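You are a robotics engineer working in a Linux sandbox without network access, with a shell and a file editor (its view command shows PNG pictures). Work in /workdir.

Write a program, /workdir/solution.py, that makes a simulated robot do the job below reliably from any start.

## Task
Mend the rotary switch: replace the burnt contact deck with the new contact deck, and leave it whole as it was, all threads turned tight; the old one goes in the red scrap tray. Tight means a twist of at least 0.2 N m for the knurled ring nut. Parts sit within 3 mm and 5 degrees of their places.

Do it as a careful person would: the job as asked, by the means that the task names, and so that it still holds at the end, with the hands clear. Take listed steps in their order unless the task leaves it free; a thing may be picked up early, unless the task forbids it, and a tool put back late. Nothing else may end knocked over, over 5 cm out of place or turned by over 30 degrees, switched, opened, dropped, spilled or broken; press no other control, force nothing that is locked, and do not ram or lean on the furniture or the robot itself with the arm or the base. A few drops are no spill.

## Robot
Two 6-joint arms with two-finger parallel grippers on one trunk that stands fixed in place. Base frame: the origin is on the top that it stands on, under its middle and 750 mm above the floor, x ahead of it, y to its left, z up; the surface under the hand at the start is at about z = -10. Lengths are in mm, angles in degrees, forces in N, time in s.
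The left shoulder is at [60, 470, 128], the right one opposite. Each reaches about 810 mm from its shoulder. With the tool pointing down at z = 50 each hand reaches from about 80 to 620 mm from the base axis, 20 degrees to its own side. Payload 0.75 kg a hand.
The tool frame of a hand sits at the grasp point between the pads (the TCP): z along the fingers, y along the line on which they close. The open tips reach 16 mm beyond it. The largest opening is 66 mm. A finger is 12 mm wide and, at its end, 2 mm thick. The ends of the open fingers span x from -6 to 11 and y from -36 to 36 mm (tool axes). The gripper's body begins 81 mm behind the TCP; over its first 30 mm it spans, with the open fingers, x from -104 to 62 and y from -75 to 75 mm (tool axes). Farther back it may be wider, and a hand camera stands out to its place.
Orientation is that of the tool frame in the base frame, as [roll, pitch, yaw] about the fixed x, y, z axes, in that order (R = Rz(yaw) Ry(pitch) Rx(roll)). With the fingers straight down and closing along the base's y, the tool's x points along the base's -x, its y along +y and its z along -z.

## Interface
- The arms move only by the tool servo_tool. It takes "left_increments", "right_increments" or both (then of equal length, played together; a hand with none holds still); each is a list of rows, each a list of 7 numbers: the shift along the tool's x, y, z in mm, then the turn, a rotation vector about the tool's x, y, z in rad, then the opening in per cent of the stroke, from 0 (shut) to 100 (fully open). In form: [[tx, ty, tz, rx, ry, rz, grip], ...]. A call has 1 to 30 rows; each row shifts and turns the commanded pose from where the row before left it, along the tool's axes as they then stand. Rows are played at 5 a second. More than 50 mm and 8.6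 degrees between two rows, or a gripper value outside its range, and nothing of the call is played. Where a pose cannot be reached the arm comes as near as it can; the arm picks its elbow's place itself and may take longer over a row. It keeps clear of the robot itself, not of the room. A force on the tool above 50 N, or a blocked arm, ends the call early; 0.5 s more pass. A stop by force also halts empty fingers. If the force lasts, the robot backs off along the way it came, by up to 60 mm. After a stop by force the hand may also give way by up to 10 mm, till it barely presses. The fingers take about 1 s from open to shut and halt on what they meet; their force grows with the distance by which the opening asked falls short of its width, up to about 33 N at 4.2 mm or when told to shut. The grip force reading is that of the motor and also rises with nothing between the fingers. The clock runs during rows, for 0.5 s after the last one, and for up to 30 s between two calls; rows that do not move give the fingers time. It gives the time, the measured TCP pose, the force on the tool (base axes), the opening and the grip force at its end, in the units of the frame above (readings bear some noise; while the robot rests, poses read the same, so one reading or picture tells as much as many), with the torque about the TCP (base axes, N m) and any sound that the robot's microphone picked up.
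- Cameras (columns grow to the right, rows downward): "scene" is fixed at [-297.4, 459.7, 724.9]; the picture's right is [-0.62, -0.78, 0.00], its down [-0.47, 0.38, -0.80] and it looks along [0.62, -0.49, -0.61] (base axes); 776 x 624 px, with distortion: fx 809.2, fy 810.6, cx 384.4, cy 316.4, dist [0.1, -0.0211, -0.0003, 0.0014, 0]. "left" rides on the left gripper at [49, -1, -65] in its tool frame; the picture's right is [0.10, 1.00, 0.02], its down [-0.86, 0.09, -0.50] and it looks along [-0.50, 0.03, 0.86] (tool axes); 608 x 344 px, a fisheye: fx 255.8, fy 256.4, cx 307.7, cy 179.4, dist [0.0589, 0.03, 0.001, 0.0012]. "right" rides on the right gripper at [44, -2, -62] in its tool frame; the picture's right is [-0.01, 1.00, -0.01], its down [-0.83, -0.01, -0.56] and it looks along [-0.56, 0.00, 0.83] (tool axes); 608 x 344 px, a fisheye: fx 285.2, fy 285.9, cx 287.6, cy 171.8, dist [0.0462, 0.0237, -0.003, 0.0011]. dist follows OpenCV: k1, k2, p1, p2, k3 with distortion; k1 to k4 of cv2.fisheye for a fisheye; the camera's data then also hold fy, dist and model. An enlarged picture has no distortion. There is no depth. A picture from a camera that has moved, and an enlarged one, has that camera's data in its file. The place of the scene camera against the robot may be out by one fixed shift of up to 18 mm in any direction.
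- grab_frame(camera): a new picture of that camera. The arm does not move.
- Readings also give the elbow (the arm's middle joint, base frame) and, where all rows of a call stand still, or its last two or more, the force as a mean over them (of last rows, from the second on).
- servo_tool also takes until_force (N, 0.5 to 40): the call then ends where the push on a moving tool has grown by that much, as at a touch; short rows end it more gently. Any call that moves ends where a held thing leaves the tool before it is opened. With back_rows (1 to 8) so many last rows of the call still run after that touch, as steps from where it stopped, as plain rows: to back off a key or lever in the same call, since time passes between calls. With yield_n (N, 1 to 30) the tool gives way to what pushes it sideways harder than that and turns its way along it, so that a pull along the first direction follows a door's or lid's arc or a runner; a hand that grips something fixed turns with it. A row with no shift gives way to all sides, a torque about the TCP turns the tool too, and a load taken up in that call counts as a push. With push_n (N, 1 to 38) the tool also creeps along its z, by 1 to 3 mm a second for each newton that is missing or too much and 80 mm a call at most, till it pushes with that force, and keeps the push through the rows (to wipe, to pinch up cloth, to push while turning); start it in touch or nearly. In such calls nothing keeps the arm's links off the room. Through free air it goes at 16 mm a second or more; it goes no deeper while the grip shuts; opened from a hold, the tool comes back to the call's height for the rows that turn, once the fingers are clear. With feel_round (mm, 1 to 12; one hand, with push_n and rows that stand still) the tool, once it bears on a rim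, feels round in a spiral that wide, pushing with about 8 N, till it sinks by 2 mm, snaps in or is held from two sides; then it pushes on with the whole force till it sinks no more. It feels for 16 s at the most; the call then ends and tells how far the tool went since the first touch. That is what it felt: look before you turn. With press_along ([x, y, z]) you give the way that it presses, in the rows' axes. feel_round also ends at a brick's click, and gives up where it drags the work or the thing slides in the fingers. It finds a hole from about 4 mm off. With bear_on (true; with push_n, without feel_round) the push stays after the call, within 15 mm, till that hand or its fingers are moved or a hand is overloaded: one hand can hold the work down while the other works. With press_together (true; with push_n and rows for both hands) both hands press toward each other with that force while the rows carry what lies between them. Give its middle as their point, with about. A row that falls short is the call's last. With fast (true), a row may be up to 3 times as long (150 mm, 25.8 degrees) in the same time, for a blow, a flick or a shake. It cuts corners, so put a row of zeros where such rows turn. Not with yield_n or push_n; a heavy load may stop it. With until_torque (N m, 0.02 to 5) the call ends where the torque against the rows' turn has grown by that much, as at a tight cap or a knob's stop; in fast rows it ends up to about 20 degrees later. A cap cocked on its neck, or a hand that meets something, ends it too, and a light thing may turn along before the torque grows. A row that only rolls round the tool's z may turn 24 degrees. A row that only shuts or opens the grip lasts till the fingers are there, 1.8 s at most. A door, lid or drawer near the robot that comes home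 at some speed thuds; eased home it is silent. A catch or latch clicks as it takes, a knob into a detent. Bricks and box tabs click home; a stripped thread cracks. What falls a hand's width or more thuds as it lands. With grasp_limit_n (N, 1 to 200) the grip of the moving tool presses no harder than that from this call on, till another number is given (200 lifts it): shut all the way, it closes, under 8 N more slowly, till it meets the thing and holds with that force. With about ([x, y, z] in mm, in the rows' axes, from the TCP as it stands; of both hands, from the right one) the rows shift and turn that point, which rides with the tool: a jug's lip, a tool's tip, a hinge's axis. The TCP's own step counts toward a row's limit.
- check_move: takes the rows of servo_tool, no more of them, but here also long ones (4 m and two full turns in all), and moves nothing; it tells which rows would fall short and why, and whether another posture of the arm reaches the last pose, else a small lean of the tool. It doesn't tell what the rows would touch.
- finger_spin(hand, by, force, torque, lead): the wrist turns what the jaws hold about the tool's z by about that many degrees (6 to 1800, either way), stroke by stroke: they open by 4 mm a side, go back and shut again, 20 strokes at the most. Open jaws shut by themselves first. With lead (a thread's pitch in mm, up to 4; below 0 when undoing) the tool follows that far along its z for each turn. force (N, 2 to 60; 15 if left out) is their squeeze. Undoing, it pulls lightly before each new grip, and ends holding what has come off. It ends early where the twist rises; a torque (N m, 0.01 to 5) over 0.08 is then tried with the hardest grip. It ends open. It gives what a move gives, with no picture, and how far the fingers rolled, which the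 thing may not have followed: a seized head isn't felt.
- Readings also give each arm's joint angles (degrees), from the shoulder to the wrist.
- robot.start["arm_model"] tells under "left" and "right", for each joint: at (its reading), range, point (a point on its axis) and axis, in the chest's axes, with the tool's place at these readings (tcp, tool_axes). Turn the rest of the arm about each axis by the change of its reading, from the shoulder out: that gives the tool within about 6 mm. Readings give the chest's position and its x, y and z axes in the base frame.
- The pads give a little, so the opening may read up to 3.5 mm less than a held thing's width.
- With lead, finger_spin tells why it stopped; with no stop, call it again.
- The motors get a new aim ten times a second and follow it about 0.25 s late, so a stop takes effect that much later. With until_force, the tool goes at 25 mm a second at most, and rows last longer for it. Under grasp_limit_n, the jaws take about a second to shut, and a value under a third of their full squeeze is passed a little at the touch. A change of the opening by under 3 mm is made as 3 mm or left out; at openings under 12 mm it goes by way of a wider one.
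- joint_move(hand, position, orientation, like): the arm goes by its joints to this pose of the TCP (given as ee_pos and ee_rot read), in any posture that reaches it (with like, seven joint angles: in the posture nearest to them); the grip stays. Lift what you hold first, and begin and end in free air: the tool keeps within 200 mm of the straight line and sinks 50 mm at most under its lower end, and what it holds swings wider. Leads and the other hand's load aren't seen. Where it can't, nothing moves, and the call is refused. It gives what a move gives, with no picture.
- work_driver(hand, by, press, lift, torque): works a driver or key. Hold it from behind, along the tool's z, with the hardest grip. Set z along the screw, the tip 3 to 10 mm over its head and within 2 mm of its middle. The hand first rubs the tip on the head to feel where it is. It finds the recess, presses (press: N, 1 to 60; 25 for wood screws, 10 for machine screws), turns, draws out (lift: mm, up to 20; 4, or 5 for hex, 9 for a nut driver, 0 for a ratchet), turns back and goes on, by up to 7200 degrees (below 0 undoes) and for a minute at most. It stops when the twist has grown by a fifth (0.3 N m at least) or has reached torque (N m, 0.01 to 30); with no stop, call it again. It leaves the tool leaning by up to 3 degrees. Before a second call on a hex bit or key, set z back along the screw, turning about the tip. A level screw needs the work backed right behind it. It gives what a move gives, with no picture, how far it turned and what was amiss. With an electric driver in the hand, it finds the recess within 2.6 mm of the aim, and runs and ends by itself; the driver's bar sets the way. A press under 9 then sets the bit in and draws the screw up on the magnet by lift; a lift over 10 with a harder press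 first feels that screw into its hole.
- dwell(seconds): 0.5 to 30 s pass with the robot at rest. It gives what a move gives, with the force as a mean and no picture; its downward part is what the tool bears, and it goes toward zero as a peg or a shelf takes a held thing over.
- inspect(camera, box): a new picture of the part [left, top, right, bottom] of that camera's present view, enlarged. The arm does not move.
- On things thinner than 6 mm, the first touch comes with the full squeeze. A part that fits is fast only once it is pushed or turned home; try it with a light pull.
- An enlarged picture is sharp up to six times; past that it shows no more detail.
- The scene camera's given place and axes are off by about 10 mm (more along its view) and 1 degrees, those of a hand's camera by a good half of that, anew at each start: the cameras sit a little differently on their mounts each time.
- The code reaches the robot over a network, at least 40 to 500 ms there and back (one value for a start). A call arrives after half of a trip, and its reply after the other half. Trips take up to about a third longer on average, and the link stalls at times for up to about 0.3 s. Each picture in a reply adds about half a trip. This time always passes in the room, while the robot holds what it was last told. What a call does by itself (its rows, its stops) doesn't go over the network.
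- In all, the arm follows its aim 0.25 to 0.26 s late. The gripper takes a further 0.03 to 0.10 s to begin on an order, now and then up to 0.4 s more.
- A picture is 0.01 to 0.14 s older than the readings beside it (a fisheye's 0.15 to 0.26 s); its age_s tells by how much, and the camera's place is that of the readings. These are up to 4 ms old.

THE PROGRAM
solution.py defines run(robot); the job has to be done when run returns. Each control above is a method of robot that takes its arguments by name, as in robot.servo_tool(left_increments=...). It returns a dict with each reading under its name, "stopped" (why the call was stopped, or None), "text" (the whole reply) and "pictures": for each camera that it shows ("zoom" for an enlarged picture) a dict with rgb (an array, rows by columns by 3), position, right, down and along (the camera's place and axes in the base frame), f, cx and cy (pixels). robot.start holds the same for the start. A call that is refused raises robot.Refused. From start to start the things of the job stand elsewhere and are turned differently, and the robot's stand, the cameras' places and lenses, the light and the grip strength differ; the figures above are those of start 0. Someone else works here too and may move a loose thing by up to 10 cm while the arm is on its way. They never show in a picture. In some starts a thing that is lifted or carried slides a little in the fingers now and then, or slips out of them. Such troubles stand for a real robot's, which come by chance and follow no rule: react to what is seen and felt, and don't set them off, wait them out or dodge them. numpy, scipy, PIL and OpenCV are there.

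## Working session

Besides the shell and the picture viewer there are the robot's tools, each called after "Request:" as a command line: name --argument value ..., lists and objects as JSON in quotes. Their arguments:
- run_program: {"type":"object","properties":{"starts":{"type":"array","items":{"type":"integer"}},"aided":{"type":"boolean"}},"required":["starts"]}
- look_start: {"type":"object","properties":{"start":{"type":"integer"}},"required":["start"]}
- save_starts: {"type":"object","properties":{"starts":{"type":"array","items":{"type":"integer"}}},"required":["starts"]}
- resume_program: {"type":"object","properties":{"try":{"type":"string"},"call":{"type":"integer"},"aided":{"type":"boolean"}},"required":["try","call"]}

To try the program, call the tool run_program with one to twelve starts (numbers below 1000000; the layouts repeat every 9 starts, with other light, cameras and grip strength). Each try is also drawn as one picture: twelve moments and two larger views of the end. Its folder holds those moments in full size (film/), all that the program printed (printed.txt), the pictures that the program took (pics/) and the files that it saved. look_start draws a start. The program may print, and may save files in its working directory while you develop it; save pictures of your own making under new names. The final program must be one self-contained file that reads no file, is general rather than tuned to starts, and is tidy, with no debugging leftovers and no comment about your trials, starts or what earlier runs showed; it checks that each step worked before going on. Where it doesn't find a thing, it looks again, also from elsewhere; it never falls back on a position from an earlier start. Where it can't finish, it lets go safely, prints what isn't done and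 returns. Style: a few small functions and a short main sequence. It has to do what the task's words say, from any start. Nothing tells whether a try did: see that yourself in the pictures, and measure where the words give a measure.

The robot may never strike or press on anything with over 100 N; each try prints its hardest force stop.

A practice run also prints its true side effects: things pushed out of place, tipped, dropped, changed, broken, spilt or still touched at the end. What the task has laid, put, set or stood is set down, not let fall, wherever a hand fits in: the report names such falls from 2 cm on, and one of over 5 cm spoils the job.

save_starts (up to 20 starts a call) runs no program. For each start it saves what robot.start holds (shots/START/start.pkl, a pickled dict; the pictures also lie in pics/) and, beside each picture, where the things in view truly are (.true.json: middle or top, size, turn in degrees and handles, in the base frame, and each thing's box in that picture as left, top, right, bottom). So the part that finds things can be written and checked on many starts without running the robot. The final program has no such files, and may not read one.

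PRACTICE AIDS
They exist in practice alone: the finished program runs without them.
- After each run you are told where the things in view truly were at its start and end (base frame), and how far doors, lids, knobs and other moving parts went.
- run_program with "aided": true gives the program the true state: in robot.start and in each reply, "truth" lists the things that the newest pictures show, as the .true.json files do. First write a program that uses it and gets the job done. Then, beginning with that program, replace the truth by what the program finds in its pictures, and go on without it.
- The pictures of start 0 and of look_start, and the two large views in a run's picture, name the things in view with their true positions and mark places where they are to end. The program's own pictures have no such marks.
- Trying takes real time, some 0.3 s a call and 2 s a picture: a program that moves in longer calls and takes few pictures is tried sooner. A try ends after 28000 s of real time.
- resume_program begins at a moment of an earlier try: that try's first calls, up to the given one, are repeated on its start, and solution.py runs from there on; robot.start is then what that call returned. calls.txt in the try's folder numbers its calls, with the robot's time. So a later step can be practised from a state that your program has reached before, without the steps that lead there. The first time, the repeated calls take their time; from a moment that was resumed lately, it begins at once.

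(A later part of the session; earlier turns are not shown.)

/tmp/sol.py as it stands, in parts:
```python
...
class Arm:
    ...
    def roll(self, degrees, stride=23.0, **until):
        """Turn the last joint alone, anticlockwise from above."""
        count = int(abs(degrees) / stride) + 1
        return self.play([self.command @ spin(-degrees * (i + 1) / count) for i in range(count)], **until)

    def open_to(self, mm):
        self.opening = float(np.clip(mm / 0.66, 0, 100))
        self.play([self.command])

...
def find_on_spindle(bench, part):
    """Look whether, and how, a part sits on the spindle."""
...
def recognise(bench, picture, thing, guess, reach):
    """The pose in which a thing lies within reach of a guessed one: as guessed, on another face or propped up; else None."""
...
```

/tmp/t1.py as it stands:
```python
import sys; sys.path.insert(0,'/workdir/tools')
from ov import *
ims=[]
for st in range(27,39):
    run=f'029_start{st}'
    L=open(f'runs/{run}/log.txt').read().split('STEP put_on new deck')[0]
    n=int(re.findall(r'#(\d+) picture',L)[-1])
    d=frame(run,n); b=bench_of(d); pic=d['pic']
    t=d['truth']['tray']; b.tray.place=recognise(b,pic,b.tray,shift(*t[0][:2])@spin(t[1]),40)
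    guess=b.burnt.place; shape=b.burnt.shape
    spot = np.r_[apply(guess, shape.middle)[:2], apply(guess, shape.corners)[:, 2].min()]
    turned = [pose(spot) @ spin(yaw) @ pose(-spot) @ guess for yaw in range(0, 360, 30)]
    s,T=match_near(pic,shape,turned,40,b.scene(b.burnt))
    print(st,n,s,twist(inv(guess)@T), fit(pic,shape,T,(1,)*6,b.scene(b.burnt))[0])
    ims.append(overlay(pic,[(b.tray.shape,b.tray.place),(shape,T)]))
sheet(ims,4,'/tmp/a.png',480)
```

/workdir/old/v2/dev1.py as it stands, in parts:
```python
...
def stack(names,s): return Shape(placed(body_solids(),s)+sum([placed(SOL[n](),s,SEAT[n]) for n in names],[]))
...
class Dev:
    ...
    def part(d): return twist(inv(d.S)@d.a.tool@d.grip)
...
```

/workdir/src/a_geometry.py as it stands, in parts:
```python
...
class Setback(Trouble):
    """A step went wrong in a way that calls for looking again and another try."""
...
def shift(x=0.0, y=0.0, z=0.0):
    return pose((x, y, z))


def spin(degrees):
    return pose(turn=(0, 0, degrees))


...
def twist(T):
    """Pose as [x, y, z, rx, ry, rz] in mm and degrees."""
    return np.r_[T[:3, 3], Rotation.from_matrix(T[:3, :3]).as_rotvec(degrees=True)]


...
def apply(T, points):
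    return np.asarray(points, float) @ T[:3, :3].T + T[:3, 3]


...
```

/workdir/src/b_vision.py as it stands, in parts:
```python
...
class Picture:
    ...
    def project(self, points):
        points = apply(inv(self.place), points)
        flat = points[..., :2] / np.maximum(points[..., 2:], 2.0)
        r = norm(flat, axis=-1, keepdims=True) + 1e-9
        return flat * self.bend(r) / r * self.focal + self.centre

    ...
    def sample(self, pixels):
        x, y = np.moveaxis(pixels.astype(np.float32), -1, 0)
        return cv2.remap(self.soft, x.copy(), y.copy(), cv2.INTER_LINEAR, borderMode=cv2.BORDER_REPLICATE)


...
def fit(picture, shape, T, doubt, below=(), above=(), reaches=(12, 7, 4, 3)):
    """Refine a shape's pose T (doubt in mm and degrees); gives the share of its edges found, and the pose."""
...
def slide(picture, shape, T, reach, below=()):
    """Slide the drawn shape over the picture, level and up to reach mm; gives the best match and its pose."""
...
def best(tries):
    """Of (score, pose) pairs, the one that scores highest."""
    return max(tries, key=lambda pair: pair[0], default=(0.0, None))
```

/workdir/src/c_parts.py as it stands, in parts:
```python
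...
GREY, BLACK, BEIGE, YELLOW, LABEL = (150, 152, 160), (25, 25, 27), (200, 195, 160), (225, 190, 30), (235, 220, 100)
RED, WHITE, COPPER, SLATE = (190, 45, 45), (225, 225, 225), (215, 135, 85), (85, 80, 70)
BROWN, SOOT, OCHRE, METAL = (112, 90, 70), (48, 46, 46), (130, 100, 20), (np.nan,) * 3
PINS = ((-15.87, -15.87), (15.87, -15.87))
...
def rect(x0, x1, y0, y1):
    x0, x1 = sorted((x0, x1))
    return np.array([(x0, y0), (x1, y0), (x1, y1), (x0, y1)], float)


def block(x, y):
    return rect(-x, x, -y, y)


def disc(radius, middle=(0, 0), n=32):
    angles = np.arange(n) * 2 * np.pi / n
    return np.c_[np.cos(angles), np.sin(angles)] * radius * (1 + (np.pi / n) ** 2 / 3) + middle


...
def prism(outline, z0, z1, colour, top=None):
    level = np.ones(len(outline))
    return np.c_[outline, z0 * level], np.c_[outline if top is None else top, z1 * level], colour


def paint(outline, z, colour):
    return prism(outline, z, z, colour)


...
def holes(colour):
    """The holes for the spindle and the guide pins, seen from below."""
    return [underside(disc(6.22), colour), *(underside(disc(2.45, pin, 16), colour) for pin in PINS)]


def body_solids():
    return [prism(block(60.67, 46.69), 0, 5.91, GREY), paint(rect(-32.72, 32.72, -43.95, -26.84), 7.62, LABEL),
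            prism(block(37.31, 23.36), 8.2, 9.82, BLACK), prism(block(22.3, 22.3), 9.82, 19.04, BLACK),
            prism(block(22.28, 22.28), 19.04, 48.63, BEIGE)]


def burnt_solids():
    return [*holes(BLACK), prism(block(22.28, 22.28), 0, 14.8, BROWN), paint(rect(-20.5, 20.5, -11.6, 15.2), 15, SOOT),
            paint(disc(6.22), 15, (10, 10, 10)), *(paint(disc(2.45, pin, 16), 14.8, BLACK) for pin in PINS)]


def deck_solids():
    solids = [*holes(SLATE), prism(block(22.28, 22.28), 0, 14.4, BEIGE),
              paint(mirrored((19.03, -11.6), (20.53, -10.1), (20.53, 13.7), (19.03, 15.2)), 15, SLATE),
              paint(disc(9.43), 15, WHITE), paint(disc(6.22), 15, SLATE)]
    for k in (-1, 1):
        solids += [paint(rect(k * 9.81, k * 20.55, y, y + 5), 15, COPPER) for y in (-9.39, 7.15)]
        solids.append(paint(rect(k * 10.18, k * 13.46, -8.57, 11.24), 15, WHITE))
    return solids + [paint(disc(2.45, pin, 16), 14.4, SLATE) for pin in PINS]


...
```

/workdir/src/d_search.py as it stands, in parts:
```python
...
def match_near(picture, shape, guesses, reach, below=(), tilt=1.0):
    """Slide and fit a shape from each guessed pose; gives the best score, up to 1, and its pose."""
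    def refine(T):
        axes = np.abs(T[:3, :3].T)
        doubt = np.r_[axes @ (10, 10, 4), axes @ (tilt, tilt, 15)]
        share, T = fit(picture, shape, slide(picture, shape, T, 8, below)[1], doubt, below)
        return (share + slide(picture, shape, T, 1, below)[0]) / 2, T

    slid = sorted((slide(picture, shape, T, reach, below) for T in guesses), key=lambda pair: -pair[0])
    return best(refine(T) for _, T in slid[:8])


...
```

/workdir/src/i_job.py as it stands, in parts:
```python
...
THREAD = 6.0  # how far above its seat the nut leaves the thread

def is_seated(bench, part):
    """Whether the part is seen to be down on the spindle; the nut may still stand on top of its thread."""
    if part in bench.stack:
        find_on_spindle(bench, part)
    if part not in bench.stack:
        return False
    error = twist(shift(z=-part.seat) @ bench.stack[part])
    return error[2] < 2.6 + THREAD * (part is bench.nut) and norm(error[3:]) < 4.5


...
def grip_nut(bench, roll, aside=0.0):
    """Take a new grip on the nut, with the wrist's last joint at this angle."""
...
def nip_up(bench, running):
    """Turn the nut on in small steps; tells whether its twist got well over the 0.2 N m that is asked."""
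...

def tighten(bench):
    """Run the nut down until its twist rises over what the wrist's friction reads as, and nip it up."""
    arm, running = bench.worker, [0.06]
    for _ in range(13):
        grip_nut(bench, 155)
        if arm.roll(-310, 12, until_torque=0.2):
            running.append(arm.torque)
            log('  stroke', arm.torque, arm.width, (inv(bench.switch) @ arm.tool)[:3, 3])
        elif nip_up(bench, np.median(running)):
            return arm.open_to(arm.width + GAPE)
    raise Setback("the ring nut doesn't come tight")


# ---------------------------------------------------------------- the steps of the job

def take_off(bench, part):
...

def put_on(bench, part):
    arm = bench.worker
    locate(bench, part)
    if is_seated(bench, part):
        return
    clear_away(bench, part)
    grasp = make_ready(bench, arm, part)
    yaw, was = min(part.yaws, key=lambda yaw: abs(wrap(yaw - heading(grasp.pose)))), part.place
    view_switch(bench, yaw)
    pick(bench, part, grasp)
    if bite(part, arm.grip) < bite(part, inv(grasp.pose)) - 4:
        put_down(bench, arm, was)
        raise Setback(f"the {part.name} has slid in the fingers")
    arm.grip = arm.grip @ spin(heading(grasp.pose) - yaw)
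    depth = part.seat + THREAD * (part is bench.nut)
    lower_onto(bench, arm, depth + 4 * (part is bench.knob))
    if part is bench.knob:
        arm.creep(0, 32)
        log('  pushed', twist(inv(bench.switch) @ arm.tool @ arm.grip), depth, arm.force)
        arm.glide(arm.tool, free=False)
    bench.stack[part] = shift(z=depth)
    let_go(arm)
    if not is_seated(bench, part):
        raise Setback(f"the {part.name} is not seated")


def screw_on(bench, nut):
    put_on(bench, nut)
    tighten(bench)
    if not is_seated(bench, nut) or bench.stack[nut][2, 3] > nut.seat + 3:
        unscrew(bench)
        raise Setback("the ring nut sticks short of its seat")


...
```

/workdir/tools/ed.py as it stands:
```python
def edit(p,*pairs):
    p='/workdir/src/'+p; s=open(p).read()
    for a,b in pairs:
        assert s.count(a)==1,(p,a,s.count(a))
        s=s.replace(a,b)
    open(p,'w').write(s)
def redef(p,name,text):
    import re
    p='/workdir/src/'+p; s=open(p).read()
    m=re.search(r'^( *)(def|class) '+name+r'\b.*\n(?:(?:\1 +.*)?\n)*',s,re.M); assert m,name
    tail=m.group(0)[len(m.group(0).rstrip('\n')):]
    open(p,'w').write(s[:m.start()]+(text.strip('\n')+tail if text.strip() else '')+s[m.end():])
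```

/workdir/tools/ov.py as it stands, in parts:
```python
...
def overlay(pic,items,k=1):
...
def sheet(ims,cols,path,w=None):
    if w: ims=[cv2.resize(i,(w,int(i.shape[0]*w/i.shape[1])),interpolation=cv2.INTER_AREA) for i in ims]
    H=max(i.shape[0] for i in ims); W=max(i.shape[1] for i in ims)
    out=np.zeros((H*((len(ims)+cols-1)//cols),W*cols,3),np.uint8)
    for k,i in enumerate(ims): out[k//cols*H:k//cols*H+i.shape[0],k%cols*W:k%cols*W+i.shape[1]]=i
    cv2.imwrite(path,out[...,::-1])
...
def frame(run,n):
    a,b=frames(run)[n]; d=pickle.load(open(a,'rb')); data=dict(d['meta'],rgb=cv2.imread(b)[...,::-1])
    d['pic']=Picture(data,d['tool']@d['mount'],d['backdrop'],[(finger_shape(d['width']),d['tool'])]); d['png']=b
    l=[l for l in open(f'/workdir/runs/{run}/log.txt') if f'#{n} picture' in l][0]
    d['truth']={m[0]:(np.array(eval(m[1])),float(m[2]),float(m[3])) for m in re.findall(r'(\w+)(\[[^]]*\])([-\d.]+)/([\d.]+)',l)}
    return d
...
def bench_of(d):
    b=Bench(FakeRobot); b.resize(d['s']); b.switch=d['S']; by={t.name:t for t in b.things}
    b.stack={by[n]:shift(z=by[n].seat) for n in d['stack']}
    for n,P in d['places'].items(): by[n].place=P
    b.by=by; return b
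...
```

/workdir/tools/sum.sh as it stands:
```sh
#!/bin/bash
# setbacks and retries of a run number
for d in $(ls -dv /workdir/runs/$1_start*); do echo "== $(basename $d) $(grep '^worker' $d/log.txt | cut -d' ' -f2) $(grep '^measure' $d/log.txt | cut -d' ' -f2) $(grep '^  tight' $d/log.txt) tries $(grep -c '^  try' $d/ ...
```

View /tmp/a.png

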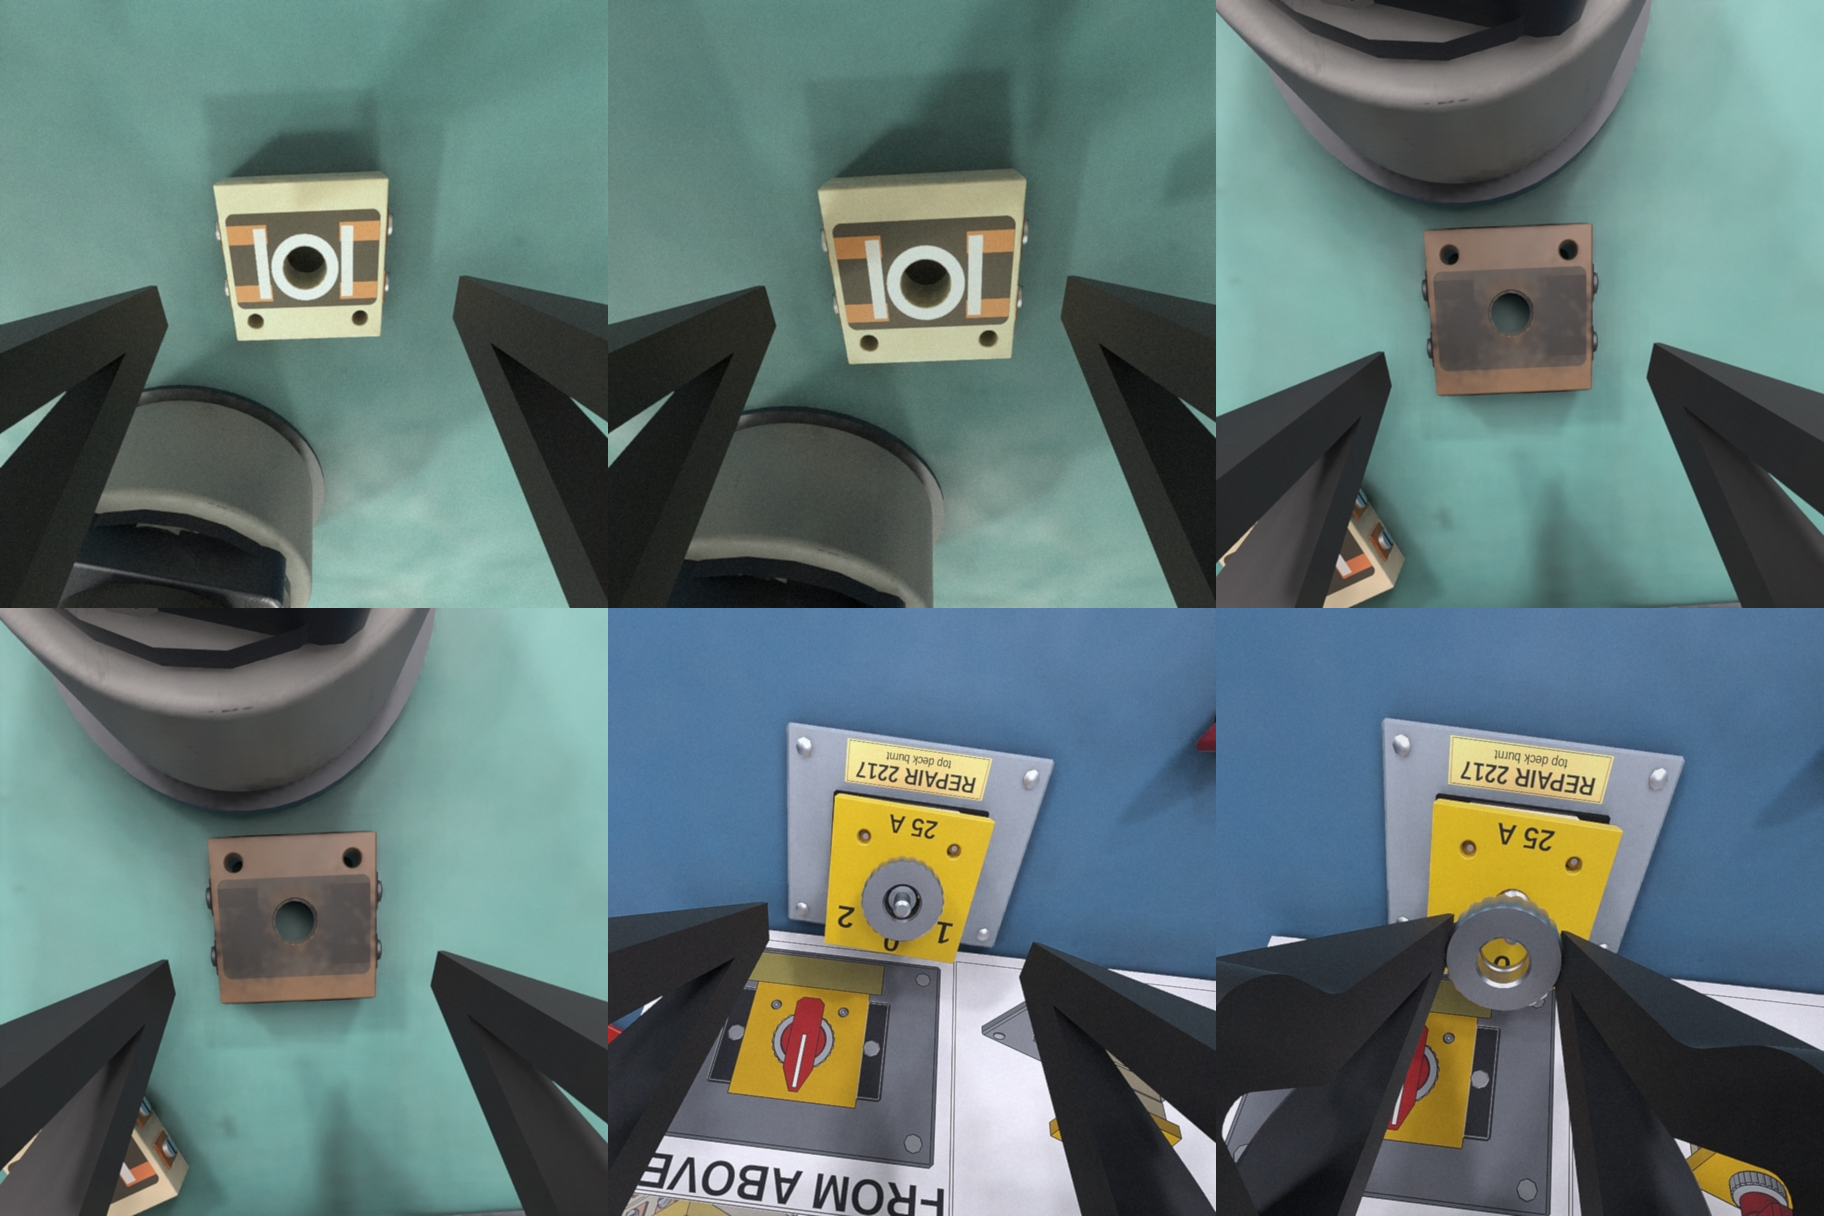

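```bash
cd /workdir && python - <<'E'
import re,glob,numpy as np
rows=[]
for f in sorted(glob.glob('runs/02[589]_*/log.txt')+glob.glob('runs/030_*/log.txt')):
    last=None; step=''
    for l in open(f):
        if l.startswith('STEP'): step=l.split()[1]
        if 'picture' in l: last={m[0]:eval(m[1]) for m in re.findall(r'(\w+)(\[[^]]*\])',l)}; n=l.split()[0]
        m=re.match(r'  (spindle|seated) (.*?) ([\d.]+) \[(.*)\]',l)
        if m and last and 'nut' in m[2] and 'plat' in last:
            v=list(map(float,m[4].split())); rows.append((f[5:16],n,step,float(m[3]),v[2],last['nut'][2]-last['plat'][2]-9.6))
for st in ('take_off','screw_on'):
  for hi in (0,1):
    R=[r for r in rows if r[2]==st and (r[5]>2)==hi]
    if R: print(st,hi,len(R),[(r[3],round(r[4]-r[5],1)) for r in R])
E
```

```text
take_off 1 30 [(0.87, 0.6), (0.85, 0.5), (0.74, 0.7), (0.81, 1.6), (0.93, 0.3), (0.77, 1.9), (0.76, 0.9), (0.87, 1.8), (0.78, 1.4), (0.74, 1.7), (0.86, 1.1), (0.79, 1.4), (0.79, 1.4), (0.7, 1.1), (0.68, 1.6), (0.78, 1.9), (0.76, 1.7), (0.82, 1.3), (0.73, 0.0), (0.8, 0.2), (0.73, 2.0), (0.75, 1.8), (0.85, 1.4), (0.84, 1.5), (0.64, 3.4), (0.64, 3.4), (0.78, -0.1), (0.73, 2.0), (0.62, 2.6), (0.62, 2.6)]
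screw_on 0 27 [(0.96, 2.2), (0.97, 0.1), (0.78, 0.7), (0.97, 0.3), (0.95, 0.7), (0.95, 0.6), (0.85, 1.9), (0.9, 2.1), (0.9, 1.4), (0.87, 0.6), (0.96, 1.5), (0.92, 1.6), (0.88, 0.2), (0.9, 2.5), (0.88, 0.9), (0.91, 0.9), (0.92, -0.1), (0.89, 0.5), (0.85, 1.1), (0.9, 1.7), (0.87, 2.0), (0.24, 93.7), (0.24, 93.7), (0.95, 0.3), (0.94, 1.4), (0.87, 0.3), (0.9, 2.4)]
screw_on 1 28 [(0.85, 0.8), (0.7, 1.4), (0.86, 1.3), (0.83, 0.5), (0.93, 0.0), (0.67, 1.5), (0.77, 2.3), (0.71, 1.1), (0.79, 2.0), (0.82, 0.9), (0.8, 0.6), (0.77, 1.3), (0.77, 2.1), (0.74, 2.2), (0.69, 1.4), (0.74, 0.6), (0.84, 0.8), (0.73, 2.9), (0.81, 0.5), (0.72, 2.0), (0.68, 1.7), (0.85, 0.9), (0.83, 1.3), (0.72, 1.7), (0.61, 3.3), (0.61, 3.3), (0.57, 2.4), (0.57, 2.4)]
```

```bash
cd /workdir && python - <<'E'
import sys; sys.path.insert(0,'tools')
from ed import *
edit('c_parts.py',('''def body_solids():''','''def terminals():
    return [prism(rect(-25, 25, y, y + 5), 5, 10, SLATE) for y in (-11, 6)]


def body_solids():'''),
("    return [*holes(BLACK), prism(block(22.28, 22.28), 0, 14.8, BROWN), paint(rect(-20.5, 20.5, -11.6, 15.2), 15, SOOT),\n            paint(disc(6.22), 15, (10, 10, 10)), *(paint(disc(2.45, pin, 16), 14.8, BLACK) for pin in PINS)]",
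 "    return [*holes(BLACK), *terminals(), prism(block(22.28, 22.28), 0, 14.8, BROWN),\n            paint(rect(-20.5, 20.5, -11.6, 15.2), 15, SOOT), paint(disc(6.22), 15, METAL),\n            *(paint(disc(2.45, pin, 16), 14.8, BLACK) for pin in PINS)]"),
("solids = [*holes(SLATE), prism","solids = [*holes(SLATE), *terminals(), prism"))
redef('i_job.py','is_seated','''
def is_seated(bench, part, slack):
    """Whether the part is seen to sit straight on the spindle, less than slack mm over its seat."""
    if part in bench.stack:
        find_on_spindle(bench, part)
    if part not in bench.stack:
        return False
    error = twist(shift(z=-part.seat) @ bench.stack[part])
    return error[2] < slack and norm(error[3:]) < 4.5
''')
redef('i_job.py','screw_on','''
def screw_on(bench, nut):
    put_on(bench, nut, slack=2 * THREAD)
    if not (tighten(bench) and is_seated(bench, nut, 4)):
        take_off(bench, nut)
        raise Setback("the ring nut doesn't come tight on its seat")
''')
redef('i_job.py','tighten','''
def tighten(bench):
    """Run the nut down until its twist rises over what the wrist's friction reads as; tells whether it came tight."""
    arm, running, tight = bench.worker, [0.06], False
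    for _ in range(13):
        grip_nut(bench, 155)
        if arm.roll(-310, 12, until_torque=0.2):
            running.append(arm.torque)
            log('  stroke', arm.torque, arm.width, (inv(bench.switch) @ arm.tool)[:3, 3])
        elif nip_up(bench, np.median(running)):
            tight = True
            break
    arm.open_to(arm.width + GAPE)
    return tight
''')
edit('i_job.py',("def put_on(bench, part):","def put_on(bench, part, slack=2.6):"),("    if is_seated(bench, part):","    if is_seated(bench, part, slack):"),("    if not is_seated(bench, part):","    if not is_seated(bench, part, slack):"))
E
python /tmp/t1.py | grep -v "seen scrap"; ls runs/030_start39/*.bin runs/030_start40/*.bin | tr '\n' ' '
cat > /tmp/t3.py <<'E'
import sys; sys.path.insert(0,'/workdir/tools')
from ov import *
ims=[]
for run,n,name in [('030_start40',319,'burnt deck'),('030_start40',338,'burnt deck'),('030_start40',346,'burnt deck'),('030_start40',350,'burnt deck'),('030_start40',376,'burnt deck'),('030_start39',379,'new deck')]:
    d=frame(run,n); b=bench_of(d); p=b.by[name]; t=d['truth']['burnt' if 'burnt' in name else 'deck']
    T=recognise(b,d['pic'],p,shift(*t[0][:2])@spin(t[1]),40); ims.append(overlay(d['pic'],[(p.shape,T)]))
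sheet(ims,3,'/tmp/a.png')
E
python /tmp/t3.py
```

```text
27 367 0.7334363108331508 [-1.5   0.43 -3.18 -0.04  0.23  0.44] 0.8688524590163934
28 373 0.7046773672596482 [ 0.41  5.18 -2.66 -0.04  0.17  0.04] 0.8512396694214877
29 324 0.6855480651576797 [ 0.08  0.44 -5.03 -0.04  0.24  0.18] 0.8484848484848485
30 441 0.7175785122073699 [-4.17  5.07 -3.11 -0.05  0.2  -0.58] 0.8232558139534883
31 353 0.7419793568687998 [-0.99  6.08 -3.02  0.1  -0.25 -0.64] 0.8827838827838828
32 365 0.7020761167793943 [ 2.41 -0.51 -5.81 -0.05 -0.85 -0.9 ] 0.8368794326241135
33 331 0.7616338868310133 [-2.75  3.4  -3.52 -0.07  0.48  0.15] 0.9523809523809523
34 339 0.7250388080382165 [ 0.16  0.6  -4.45  0.1  -0.44 -0.34] 0.8901515151515151
35 369 0.686795113349365 [-1.17 -3.11 -4.68 -0.05 -0.01  0.44] 0.8877551020408163
36 352 0.7114233411990192 [-0.98  0.36 -3.22 -0.02 -0.04  0.13] 0.9083969465648855
37 355 0.70814530110695 [ 0.88 -1.42 -4.64 -0.08 -0.22 -0.1 ] 0.8846153846153846
38 337 0.6857511817145263 [-0.46 -5.2  -4.78 -0.06 -0.2  -0.17] 0.8657243816254417
runs/030_start39/state_0.bin runs/030_start39/state_124.bin runs/030_start39/state_168.bin runs/030_start39/state_277.bin runs/030_start39/state_318.bin runs/030_start39/state_371.bin runs/030_start39/state_392.bin runs/030_start39/state_409.bin runs/030_start39/state_428.bin runs/030_start39/state_448.bin runs/030_start39/state_465.bin runs/030_start39/state_482.bin runs/030_start39/state_502.bin runs/030_start39/state_531.bin runs/030_start39/state_564.bin runs/030_start39/state_596.bin runs/030_start39/trace.bin runs/030_start40/state_0.bin runs/030_start40/state_137.bin runs/030_start40/state_235.bin runs/030_start40/state_273.bin runs/030_start40/state_324.bin runs/030_start40/state_364.bin runs/030_start40/state_393.bin runs/030_start40/state_427.bin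 runs/030_start40/state_460.bin runs/030_start40/state_489.bin runs/030_start40/state_517.bin runs/030_start40/state_544.bin runs/030_start40/state_571.bin runs/030_start40/state_598.bin runs/030_start40/state_95.bin runs/030_start40/trace.bin   seen burnt deck 0.63 [-6.5  -3.85 -3.45  0.16 -0.14  1.77]
  seen more (0,) 0.65 [141.6   52.28  -3.45] 0.22
  seen burnt deck 0.4 [  -6.63    5.9    -3.39    0.04    0.03 -179.82]
  seen more (0,) 0.55 [81.73 38.14 15.64] 178.54
  seen more (20, 45) 0.6 [80.8  38.18 12.44] 171.1
  seen burnt deck 0.53 [  -2.88   -0.47   -9.52   -0.26   -0.06 -178.24]
  seen more (0,) 0.55 [81.94 34.72 -9.52] 0.17
  seen more (20, 45) 0.57 [81.94 34.72 -9.52] 0.17
  seen burnt deck 0.51 [  -1.61   -0.64   -9.57   -0.43   -0.15 -177.9 ]
  seen more (0,) 0.53 [82.04 33.44 -9.57] 0.29
  seen more (20, 45) 0.55 [82.04 33.44 -9.57] 0.29
  seen burnt deck 0.52 [  -2.29   -0.9    -9.61   -0.27    0.03 -178.08]
  seen more (0,) 0.54 [81.64 34.06 -9.61] 0.18
  seen more (20, 45) 0.56 [81.64 34.06 -9.61] 0.18
  seen new deck 0.85 [  3.04 -17.4   -2.33  -1.13   0.93  -0.46]
```

View /tmp/a.png

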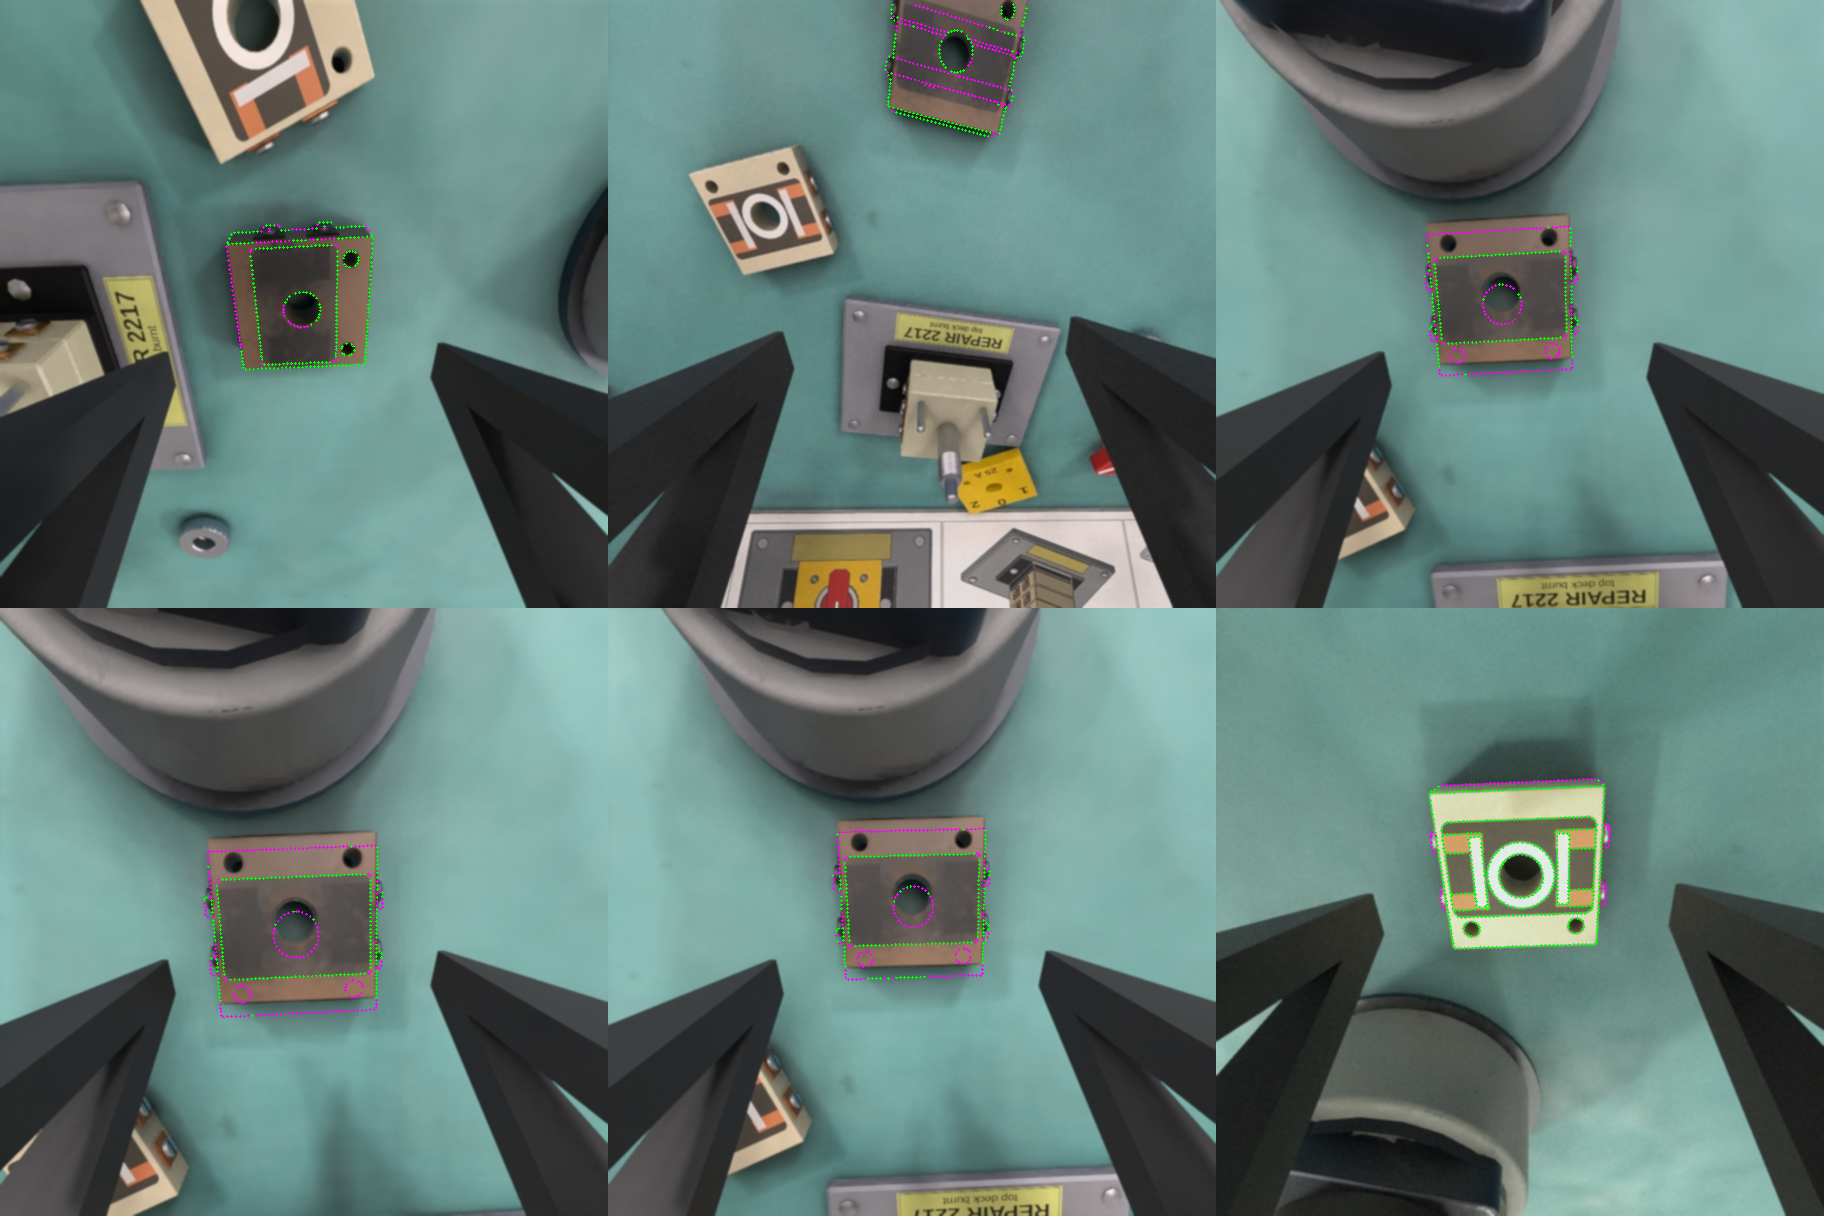

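```bash
cd /workdir && python - <<'E'
import sys; sys.path.insert(0,'tools')
from ed import *
edit('c_parts.py',("[prism(rect(-25, 25, y, y + 5), 5, 10, SLATE) for y in (-11, 6)]","[prism(rect(k * 22.3, k * 25, y, y + 5), 5, 10, SLATE) for y in (-11, 6) for k in (-1, 1)]"),("paint(disc(6.22), 15, METAL)","paint(disc(6.22), 15, (10, 10, 10))"))
E
python /tmp/t1.py | grep -v "seen scrap" | cut -c1-12; python /tmp/t3.py; cat > /tmp/t4.py <<'E'
import sys; sys.path.insert(0,'/workdir/tools')
from ov import *
for n in (338,346,350):
    d=frame('030_start40',n); b=bench_of(d); p=b.burnt; t=d['truth']['burnt']; pic=d['pic']; print(pic.backdrop)
    for y in (0,180):
        G=shift(*t[0][:2])@spin(t[1]+y); s,T=slide(pic,p.shape,G,40); sh,T2=fit(pic,p.shape,T,(10,10,4,1,1,15)); print(n,y,round(s,2),twist(inv(G)@T)[:3],round(sh,2),twist(inv(G)@T2),slide(pic,p.shape,T2,1)[0])
    print(pic.sample(pic.project(apply(T2,[[(0,-17,15),(0,18,15),(13,0,15),(0,32,0)]])))[0])
E
python /tmp/t4.py
```

```text
27 367 0.825
28 373 0.821
29 324 0.786
30 441 0.803
31 353 0.844
32 365 0.798
33 331 0.871
34 339 0.838
35 369 0.796
36 352 0.827
37 355 0.823
38 337 0.794
  seen burnt deck 0.74 [-6.52 -3.86 -3.47  0.14 -0.12  1.75]
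  seen more (0,) 0.76 [141.59  52.29  -3.47] 0.19
  seen burnt deck 0.71 [-6.63 -0.6  -4.19  0.16  0.01  0.03]
  seen more (0,) 0.73 [81.04 38.36 -4.19] 0.16
  seen burnt deck 0.59 [  -2.88   -0.48   -9.53   -0.27   -0.07 -178.25]
  seen more (0,) 0.72 [78.01 34.47 -9.02] 3.39
  seen burnt deck 0.73 [-1.41 -4.64 -9.19 -0.3   0.24  2.23]
  seen more (0,) 0.75 [78.16 32.41 -9.19] 0.38
  seen burnt deck 0.6 [  -2.27   -0.9    -9.6    -0.21    0.05 -178.08]
  seen more (0,) 0.62 [81.65 34.04 -9.6 ] 0.14
  seen more (20, 45) 0.65 [78.46 33.82 -9.78] 4.06
  seen new deck 0.85 [  3.05 -17.4   -2.33  -1.13   0.89  -0.45]
[ 92.18 126.82 136.44]
338 0 0.68 [-6.4   0.55  0.  ] 0.75 [-6.63 -0.61 -4.21  0.11  0.01  0.03] 0.672494113445282
338 180 0.67 [ 5.97 -4.7   0.  ] 0.59 [ 6.61 -3.3  -4.19 -0.05  0.09  0.02] 0.6272630095481873
[[139.39 113.78  98.11]
 [123.58 105.31  97.51]
 [ 72.59  67.55  67.74]
 [126.38 105.14  97.85]]
[117.08 174.05 158.51]
346 0 0.61 [-3.18 -1.96  0.  ] 0.78 [-2.76 -4.41 -9.24 -0.04  0.29  1.84] 0.6480212807655334
346 180 0.65 [ 4.15 -1.11  0.  ] 0.5 [ 2.87  0.47 -9.53  0.03 -0.12  1.75] 0.6821285486221313
[[141.59 110.34  90.46]
 [123.23 103.81  92.09]
 [ 76.34  72.45  70.98]
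 [ 61.96  74.59  72.65]]
[117.08 174.05 158.51]
350 0 0.63 [-0.9  -2.61 -0.  ] 0.81 [-1.39 -4.63 -9.18 -0.25  0.15  2.24] 0.6577877402305603
350 180 0.65 [ 0.88 -0.88 -0.  ] 0.49 [ 1.59  0.64 -9.55  0.08 -0.18  2.11] 0.6756674647331238
[[147.38 115.38  92.08]
 [142.42 121.9  109.92]
 [ 82.14  77.84  76.83]
 [ 70.49  84.45  81.95]]
```

```bash
cd /workdir && python - <<'E'
import sys; sys.path.insert(0,'tools')
from ed import *
edit('d_search.py',("    return best(refine(T) for _, T in slid[:8])","    score, T = best(refine(T) for _, T in slid[:8])\n    return best([(score, T), *(refine(T @ spin(yaw)) for yaw in (0, 90, 180, 270))])"),
("share, T = fit(picture, shape, slide(picture, shape, T, 8, below)[1], doubt, below)","share, T = best(fit(picture, shape, start, doubt, below) for start in (T, slide(picture, shape, T, 8, below)[1]))"))
E
time python /tmp/t3.py
```

```text
  seen burnt deck 0.74 [-6.51 -3.86 -3.47  0.14 -0.13  1.75]
  seen more (0,) 0.76 [141.59  52.29  -3.47] 0.19
  seen burnt deck 0.71 [-6.63 -0.6  -4.19  0.16  0.01  0.03]
  seen more (0,) 0.73 [81.04 38.36 -4.19] 0.16
  seen burnt deck 0.72 [-2.88 -4.42 -9.52 -0.06  0.84  1.81]
  seen more (0,) 0.74 [78.08 33.9  -9.52] 0.85
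  seen burnt deck 0.74 [-1.49 -4.7  -9.32 -0.49  0.6   2.23]
  seen more (0,) 0.76 [78.1  32.48 -9.32] 0.77
  seen burnt deck 0.7 [-2.21 -4.86 -9.55 -0.08  0.53  1.96]
  seen more (0,) 0.72 [77.78 33.16 -9.55] 0.54
  seen new deck 0.85 [  3.05 -17.4   -2.33  -1.13   0.89  -0.45]
real	0m11.337s
user	0m11.379s
sys	0m0.068s
```

Request:
run_program --starts '[39,40,43,44]' --aided true

```text
start 39: the program ran to its end; ended at 1003 s after 726 calls; force stops 0; side effects: none; picture: runs/031_start39/film.png
truly, at the start (base frame, mm): new contact deck middle [114.0, -14.0, 5.0], turned -70.0 degrees; scale plate middle [305.0, 25.0, 65.0], turned -102.0 degrees; knurled ring nut middle [305.0, 25.0, 75.0], turned 155.0 degrees; pointer knob middle [306.0, 25.0, 94.0], turned -102.0 degrees; burnt contact deck middle [305.0, 25.0, 54.0], turned -102.0 degrees; red scrap tray top [335.0, -136.0, 2.0], turned -99.0 degrees; red scrap tray middle [335.0, -136.0, 10.0], turned -99.0 degrees; switch leaflet middle [592.0, 64.0, 121.0], turned -100.0 degrees
truly, at the end (base frame, mm): new contact deck middle [305.0, 25.0, 54.0], turned -100.0 degrees; scale plate middle [305.0, 26.0, 65.0], turned -100.0 degrees; knurled ring nut middle [305.0, 25.0, 75.0], turned 138.0 degrees; pointer knob middle [306.0, 25.0, 94.0], turned -102.0 degrees; burnt contact deck middle [332.0, -145.0, 9.0], turned 170.0 degrees; red scrap tray top [334.0, -138.0, 2.0], turned -99.0 degrees; red scrap tray middle [334.0, -138.0, 10.0], turned -99.0 degrees; switch leaflet middle [592.0, 64.0, 121.0], turned -100.0 degrees

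start 40: the program ran to its end; ended at 1034 s after 683 calls; force stops 0; side effects: none; picture: runs/031_start40/film.png
truly, at the start (base frame, mm): new contact deck middle [176.0, -25.0, 2.0], turned -53.0 degrees; scale plate middle [240.0, 93.0, 66.0], turned -76.0 degrees; knurled ring nut middle [240.0, 93.0, 77.0], turned 163.0 degrees; pointer knob middle [240.0, 94.0, 97.0], turned -76.0 degrees; burnt contact deck middle [240.0, 93.0, 54.0], turned -76.0 degrees; red scrap tray top [369.0, -160.0, -2.0], turned -91.0 degrees; switch leaflet middle [440.0, 226.0, 132.0], turned -71.0 degrees; red scrap tray middle [369.0, -160.0, 5.0], turned -91.0 degrees
truly, at the end (base frame, mm): new contact deck middle [239.0, 93.0, 54.0], turned -77.0 degrees; scale plate middle [240.0, 94.0, 66.0], turned -77.0 degrees; knurled ring nut middle [240.0, 93.0, 76.0], turned 145.0 degrees; pointer knob middle [240.0, 94.0, 97.0], turned -77.0 degrees; burnt contact deck middle [366.0, -170.0, 6.0], turned 177.0 degrees; red scrap tray top [369.0, -160.0, -2.0], turned -91.0 degrees; switch leaflet middle [440.0, 226.0, 132.0], turned -71.0 degrees; red scrap tray middle [369.0, -160.0, 5.0], turned -91.0 degrees

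start 43: the program ran to its end; ended at 991 s after 681 calls; force stops 0; side effects: none; picture: runs/031_start43/film.png
truly, at the start (base frame, mm): new contact deck middle [119.0, -58.0, 4.0], turned -100.0 degrees; scale plate middle [326.0, 17.0, 65.0], turned -100.0 degrees; knurled ring nut middle [326.0, 17.0, 76.0], turned 168.0 degrees; pointer knob middle [327.0, 17.0, 94.0], turned -100.0 degrees; burnt contact deck middle [326.0, 17.0, 53.0], turned -100.0 degrees; red scrap tray top [364.0, -237.0, 0.0], turned -105.0 degrees; switch leaflet middle [506.0, 65.0, 134.0], turned -98.0 degrees; red scrap tray middle [364.0, -237.0, 8.0], turned -105.0 degrees
truly, at the end (base frame, mm): new contact deck middle [326.0, 17.0, 53.0], turned -100.0 degrees; scale plate middle [326.0, 17.0, 65.0], turned -100.0 degrees; knurled ring nut middle [326.0, 17.0, 74.0], turned -70.0 degrees; pointer knob middle [327.0, 17.0, 94.0], turned -100.0 degrees; burnt contact deck middle [358.0, -239.0, 8.0], turned 165.0 degrees; red scrap tray top [364.0, -237.0, 0.0], turned -105.0 degrees; red scrap tray middle [364.0, -237.0, 8.0], turned -105.0 degrees; switch leaflet middle [506.0, 65.0, 134.0], turned -98.0 degrees

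start 44: the program ran to its end; ended at 1372 s after 1025 calls; force stops 0; side effects: none; picture: runs/031_start44/film.png
truly, at the start (base frame, mm): new contact deck middle [248.0, -45.0, 1.0], turned -114.0 degrees; scale plate middle [292.0, 84.0, 61.0], turned -87.0 degrees; knurled ring nut middle [292.0, 84.0, 72.0], turned -58.0 degrees; pointer knob middle [293.0, 84.0, 90.0], turned -87.0 degrees; burnt contact deck middle [292.0, 84.0, 49.0], turned -87.0 degrees; red scrap tray top [411.0, -163.0, -3.0], turned -88.0 degrees; switch leaflet middle [485.0, 187.0, 122.0], turned -78.0 degrees; red scrap tray middle [411.0, -163.0, 5.0], turned -88.0 degrees
truly, at the end (base frame, mm): new contact deck middle [292.0, 83.0, 49.0], turned -87.0 degrees; scale plate middle [292.0, 85.0, 61.0], turned -85.0 degrees; knurled ring nut middle [292.0, 84.0, 70.0], turned -28.0 degrees; pointer knob middle [293.0, 84.0, 90.0], turned -87.0 degrees; burnt contact deck middle [411.0, -156.0, 5.0], turned -177.0 degrees; red scrap tray top [411.0, -163.0, -3.0], turned -88.0 degrees; switch leaflet middle [485.0, 187.0, 122.0], turned -78.0 degrees; red scrap tray middle [411.0, -163.0, 5.0], turned -88.0 degrees
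```

```bash
cd /workdir && cat > tools/flow.sh <<'E'
#!/bin/bash
# short flow of a run from call a to b
awk -v a=${2:-0} -v b=${3:-99999} '/^      #/{n=substr($1,2)+0} n>=a&&n<=b&&/^(pick|STEP|put_down|SETB|LOST|lead|DEV|  (gripped|seen|spindle|print|held|touched|try|down))/{print n, $0}' /workdir/runs/$1/log.txt | grep -vE "${4:-NOTHING}" | sed -E 's/ +/ /g; s/\[ /[/g; s/([0-9]\.[0-9])[0-9]( |\])/\1\2/2g' | cut -c1-140
E
chmod +x tools/flow.sh; tools/sum.sh 031; tools/flow.sh 031_start39 318 470 "held|gripped"
```

```text
== 031_start39 left 1.01   tight 0.48 0.06 0.36 tries 4
== 031_start40 left 1.06   tight 0.42 0.05 0.36 tries 4
== 031_start43 left 1.0   tight 0.46 0.04 0.36 tries 4
== 031_start44 left 0.99   tight 0.49 0.04 0.36 tries 9
#416 put_on new deck | SETBACK the new deck has slid in the fingers
#442 put_on new deck | SETBACK stopped in row 5 (left hand): the held thing left the tool; the commanded pose is now the measured one
#442 put_on new deck | LOST new deck [ 245.26  -35.09   42.16 -150.92  -97.73   -0.8 ]
#475 put_on new deck | SETBACK the new deck is not where it was
#740 put_on scale plate | SETBACK the scale plate doesn't go onto the spindle
350 seen scrap tray 0.89 [4.0 -10.8 4.7 -1.1 -0.9 -0.8]
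350 put_down right burnt deck [328.42 -152.9 4. 0. 0. 169.9] 0.0
364 touched at [-0.37 2.4 1.3 -0.4 0.3 -0.1]
369 seen scrap tray 0.86 [1.3 -1.6 -1.5 0.5 -0.1 -179.7]
371 seen burnt deck 0.85 [2.0 5.1 0.9 0.1 -0.3 -0.3]
371 STEP put_on new deck
371 pick left new deck -90.0 0.0 1.38 [101.9 -21.1 2.2 -0.0 0.2 -70.5]
379 seen new deck 0.85 [0.0 -2.7 -1.4 -1.0 0.4 -0.0]
386 seen new deck 0.84 [0.7 0.8 0.6 0.1 -0.1 0.2]
396 put_down left new deck [371.98 260.0 0.0 0.0 0.2 -29.8] 0.22
414 touched at [1.59 -0.3 0.9 -0.1 0.0 0.4]
422 pick left new deck -0.0 0.0 0.12 [373.1 258.9 1.0 -0.0 0.3 -29.4]
428 seen new deck 0.89 [2.7 1.9 -0.9 1.6 -1.6 -0.2 ]
431 seen new deck 0.87 [-0.7 -0.4 0.4 0.5 -0.0 0.0]
452 try 0 [0. 0.] [0.69 0.2 86.2 0.1 -0.2 0.0]
```

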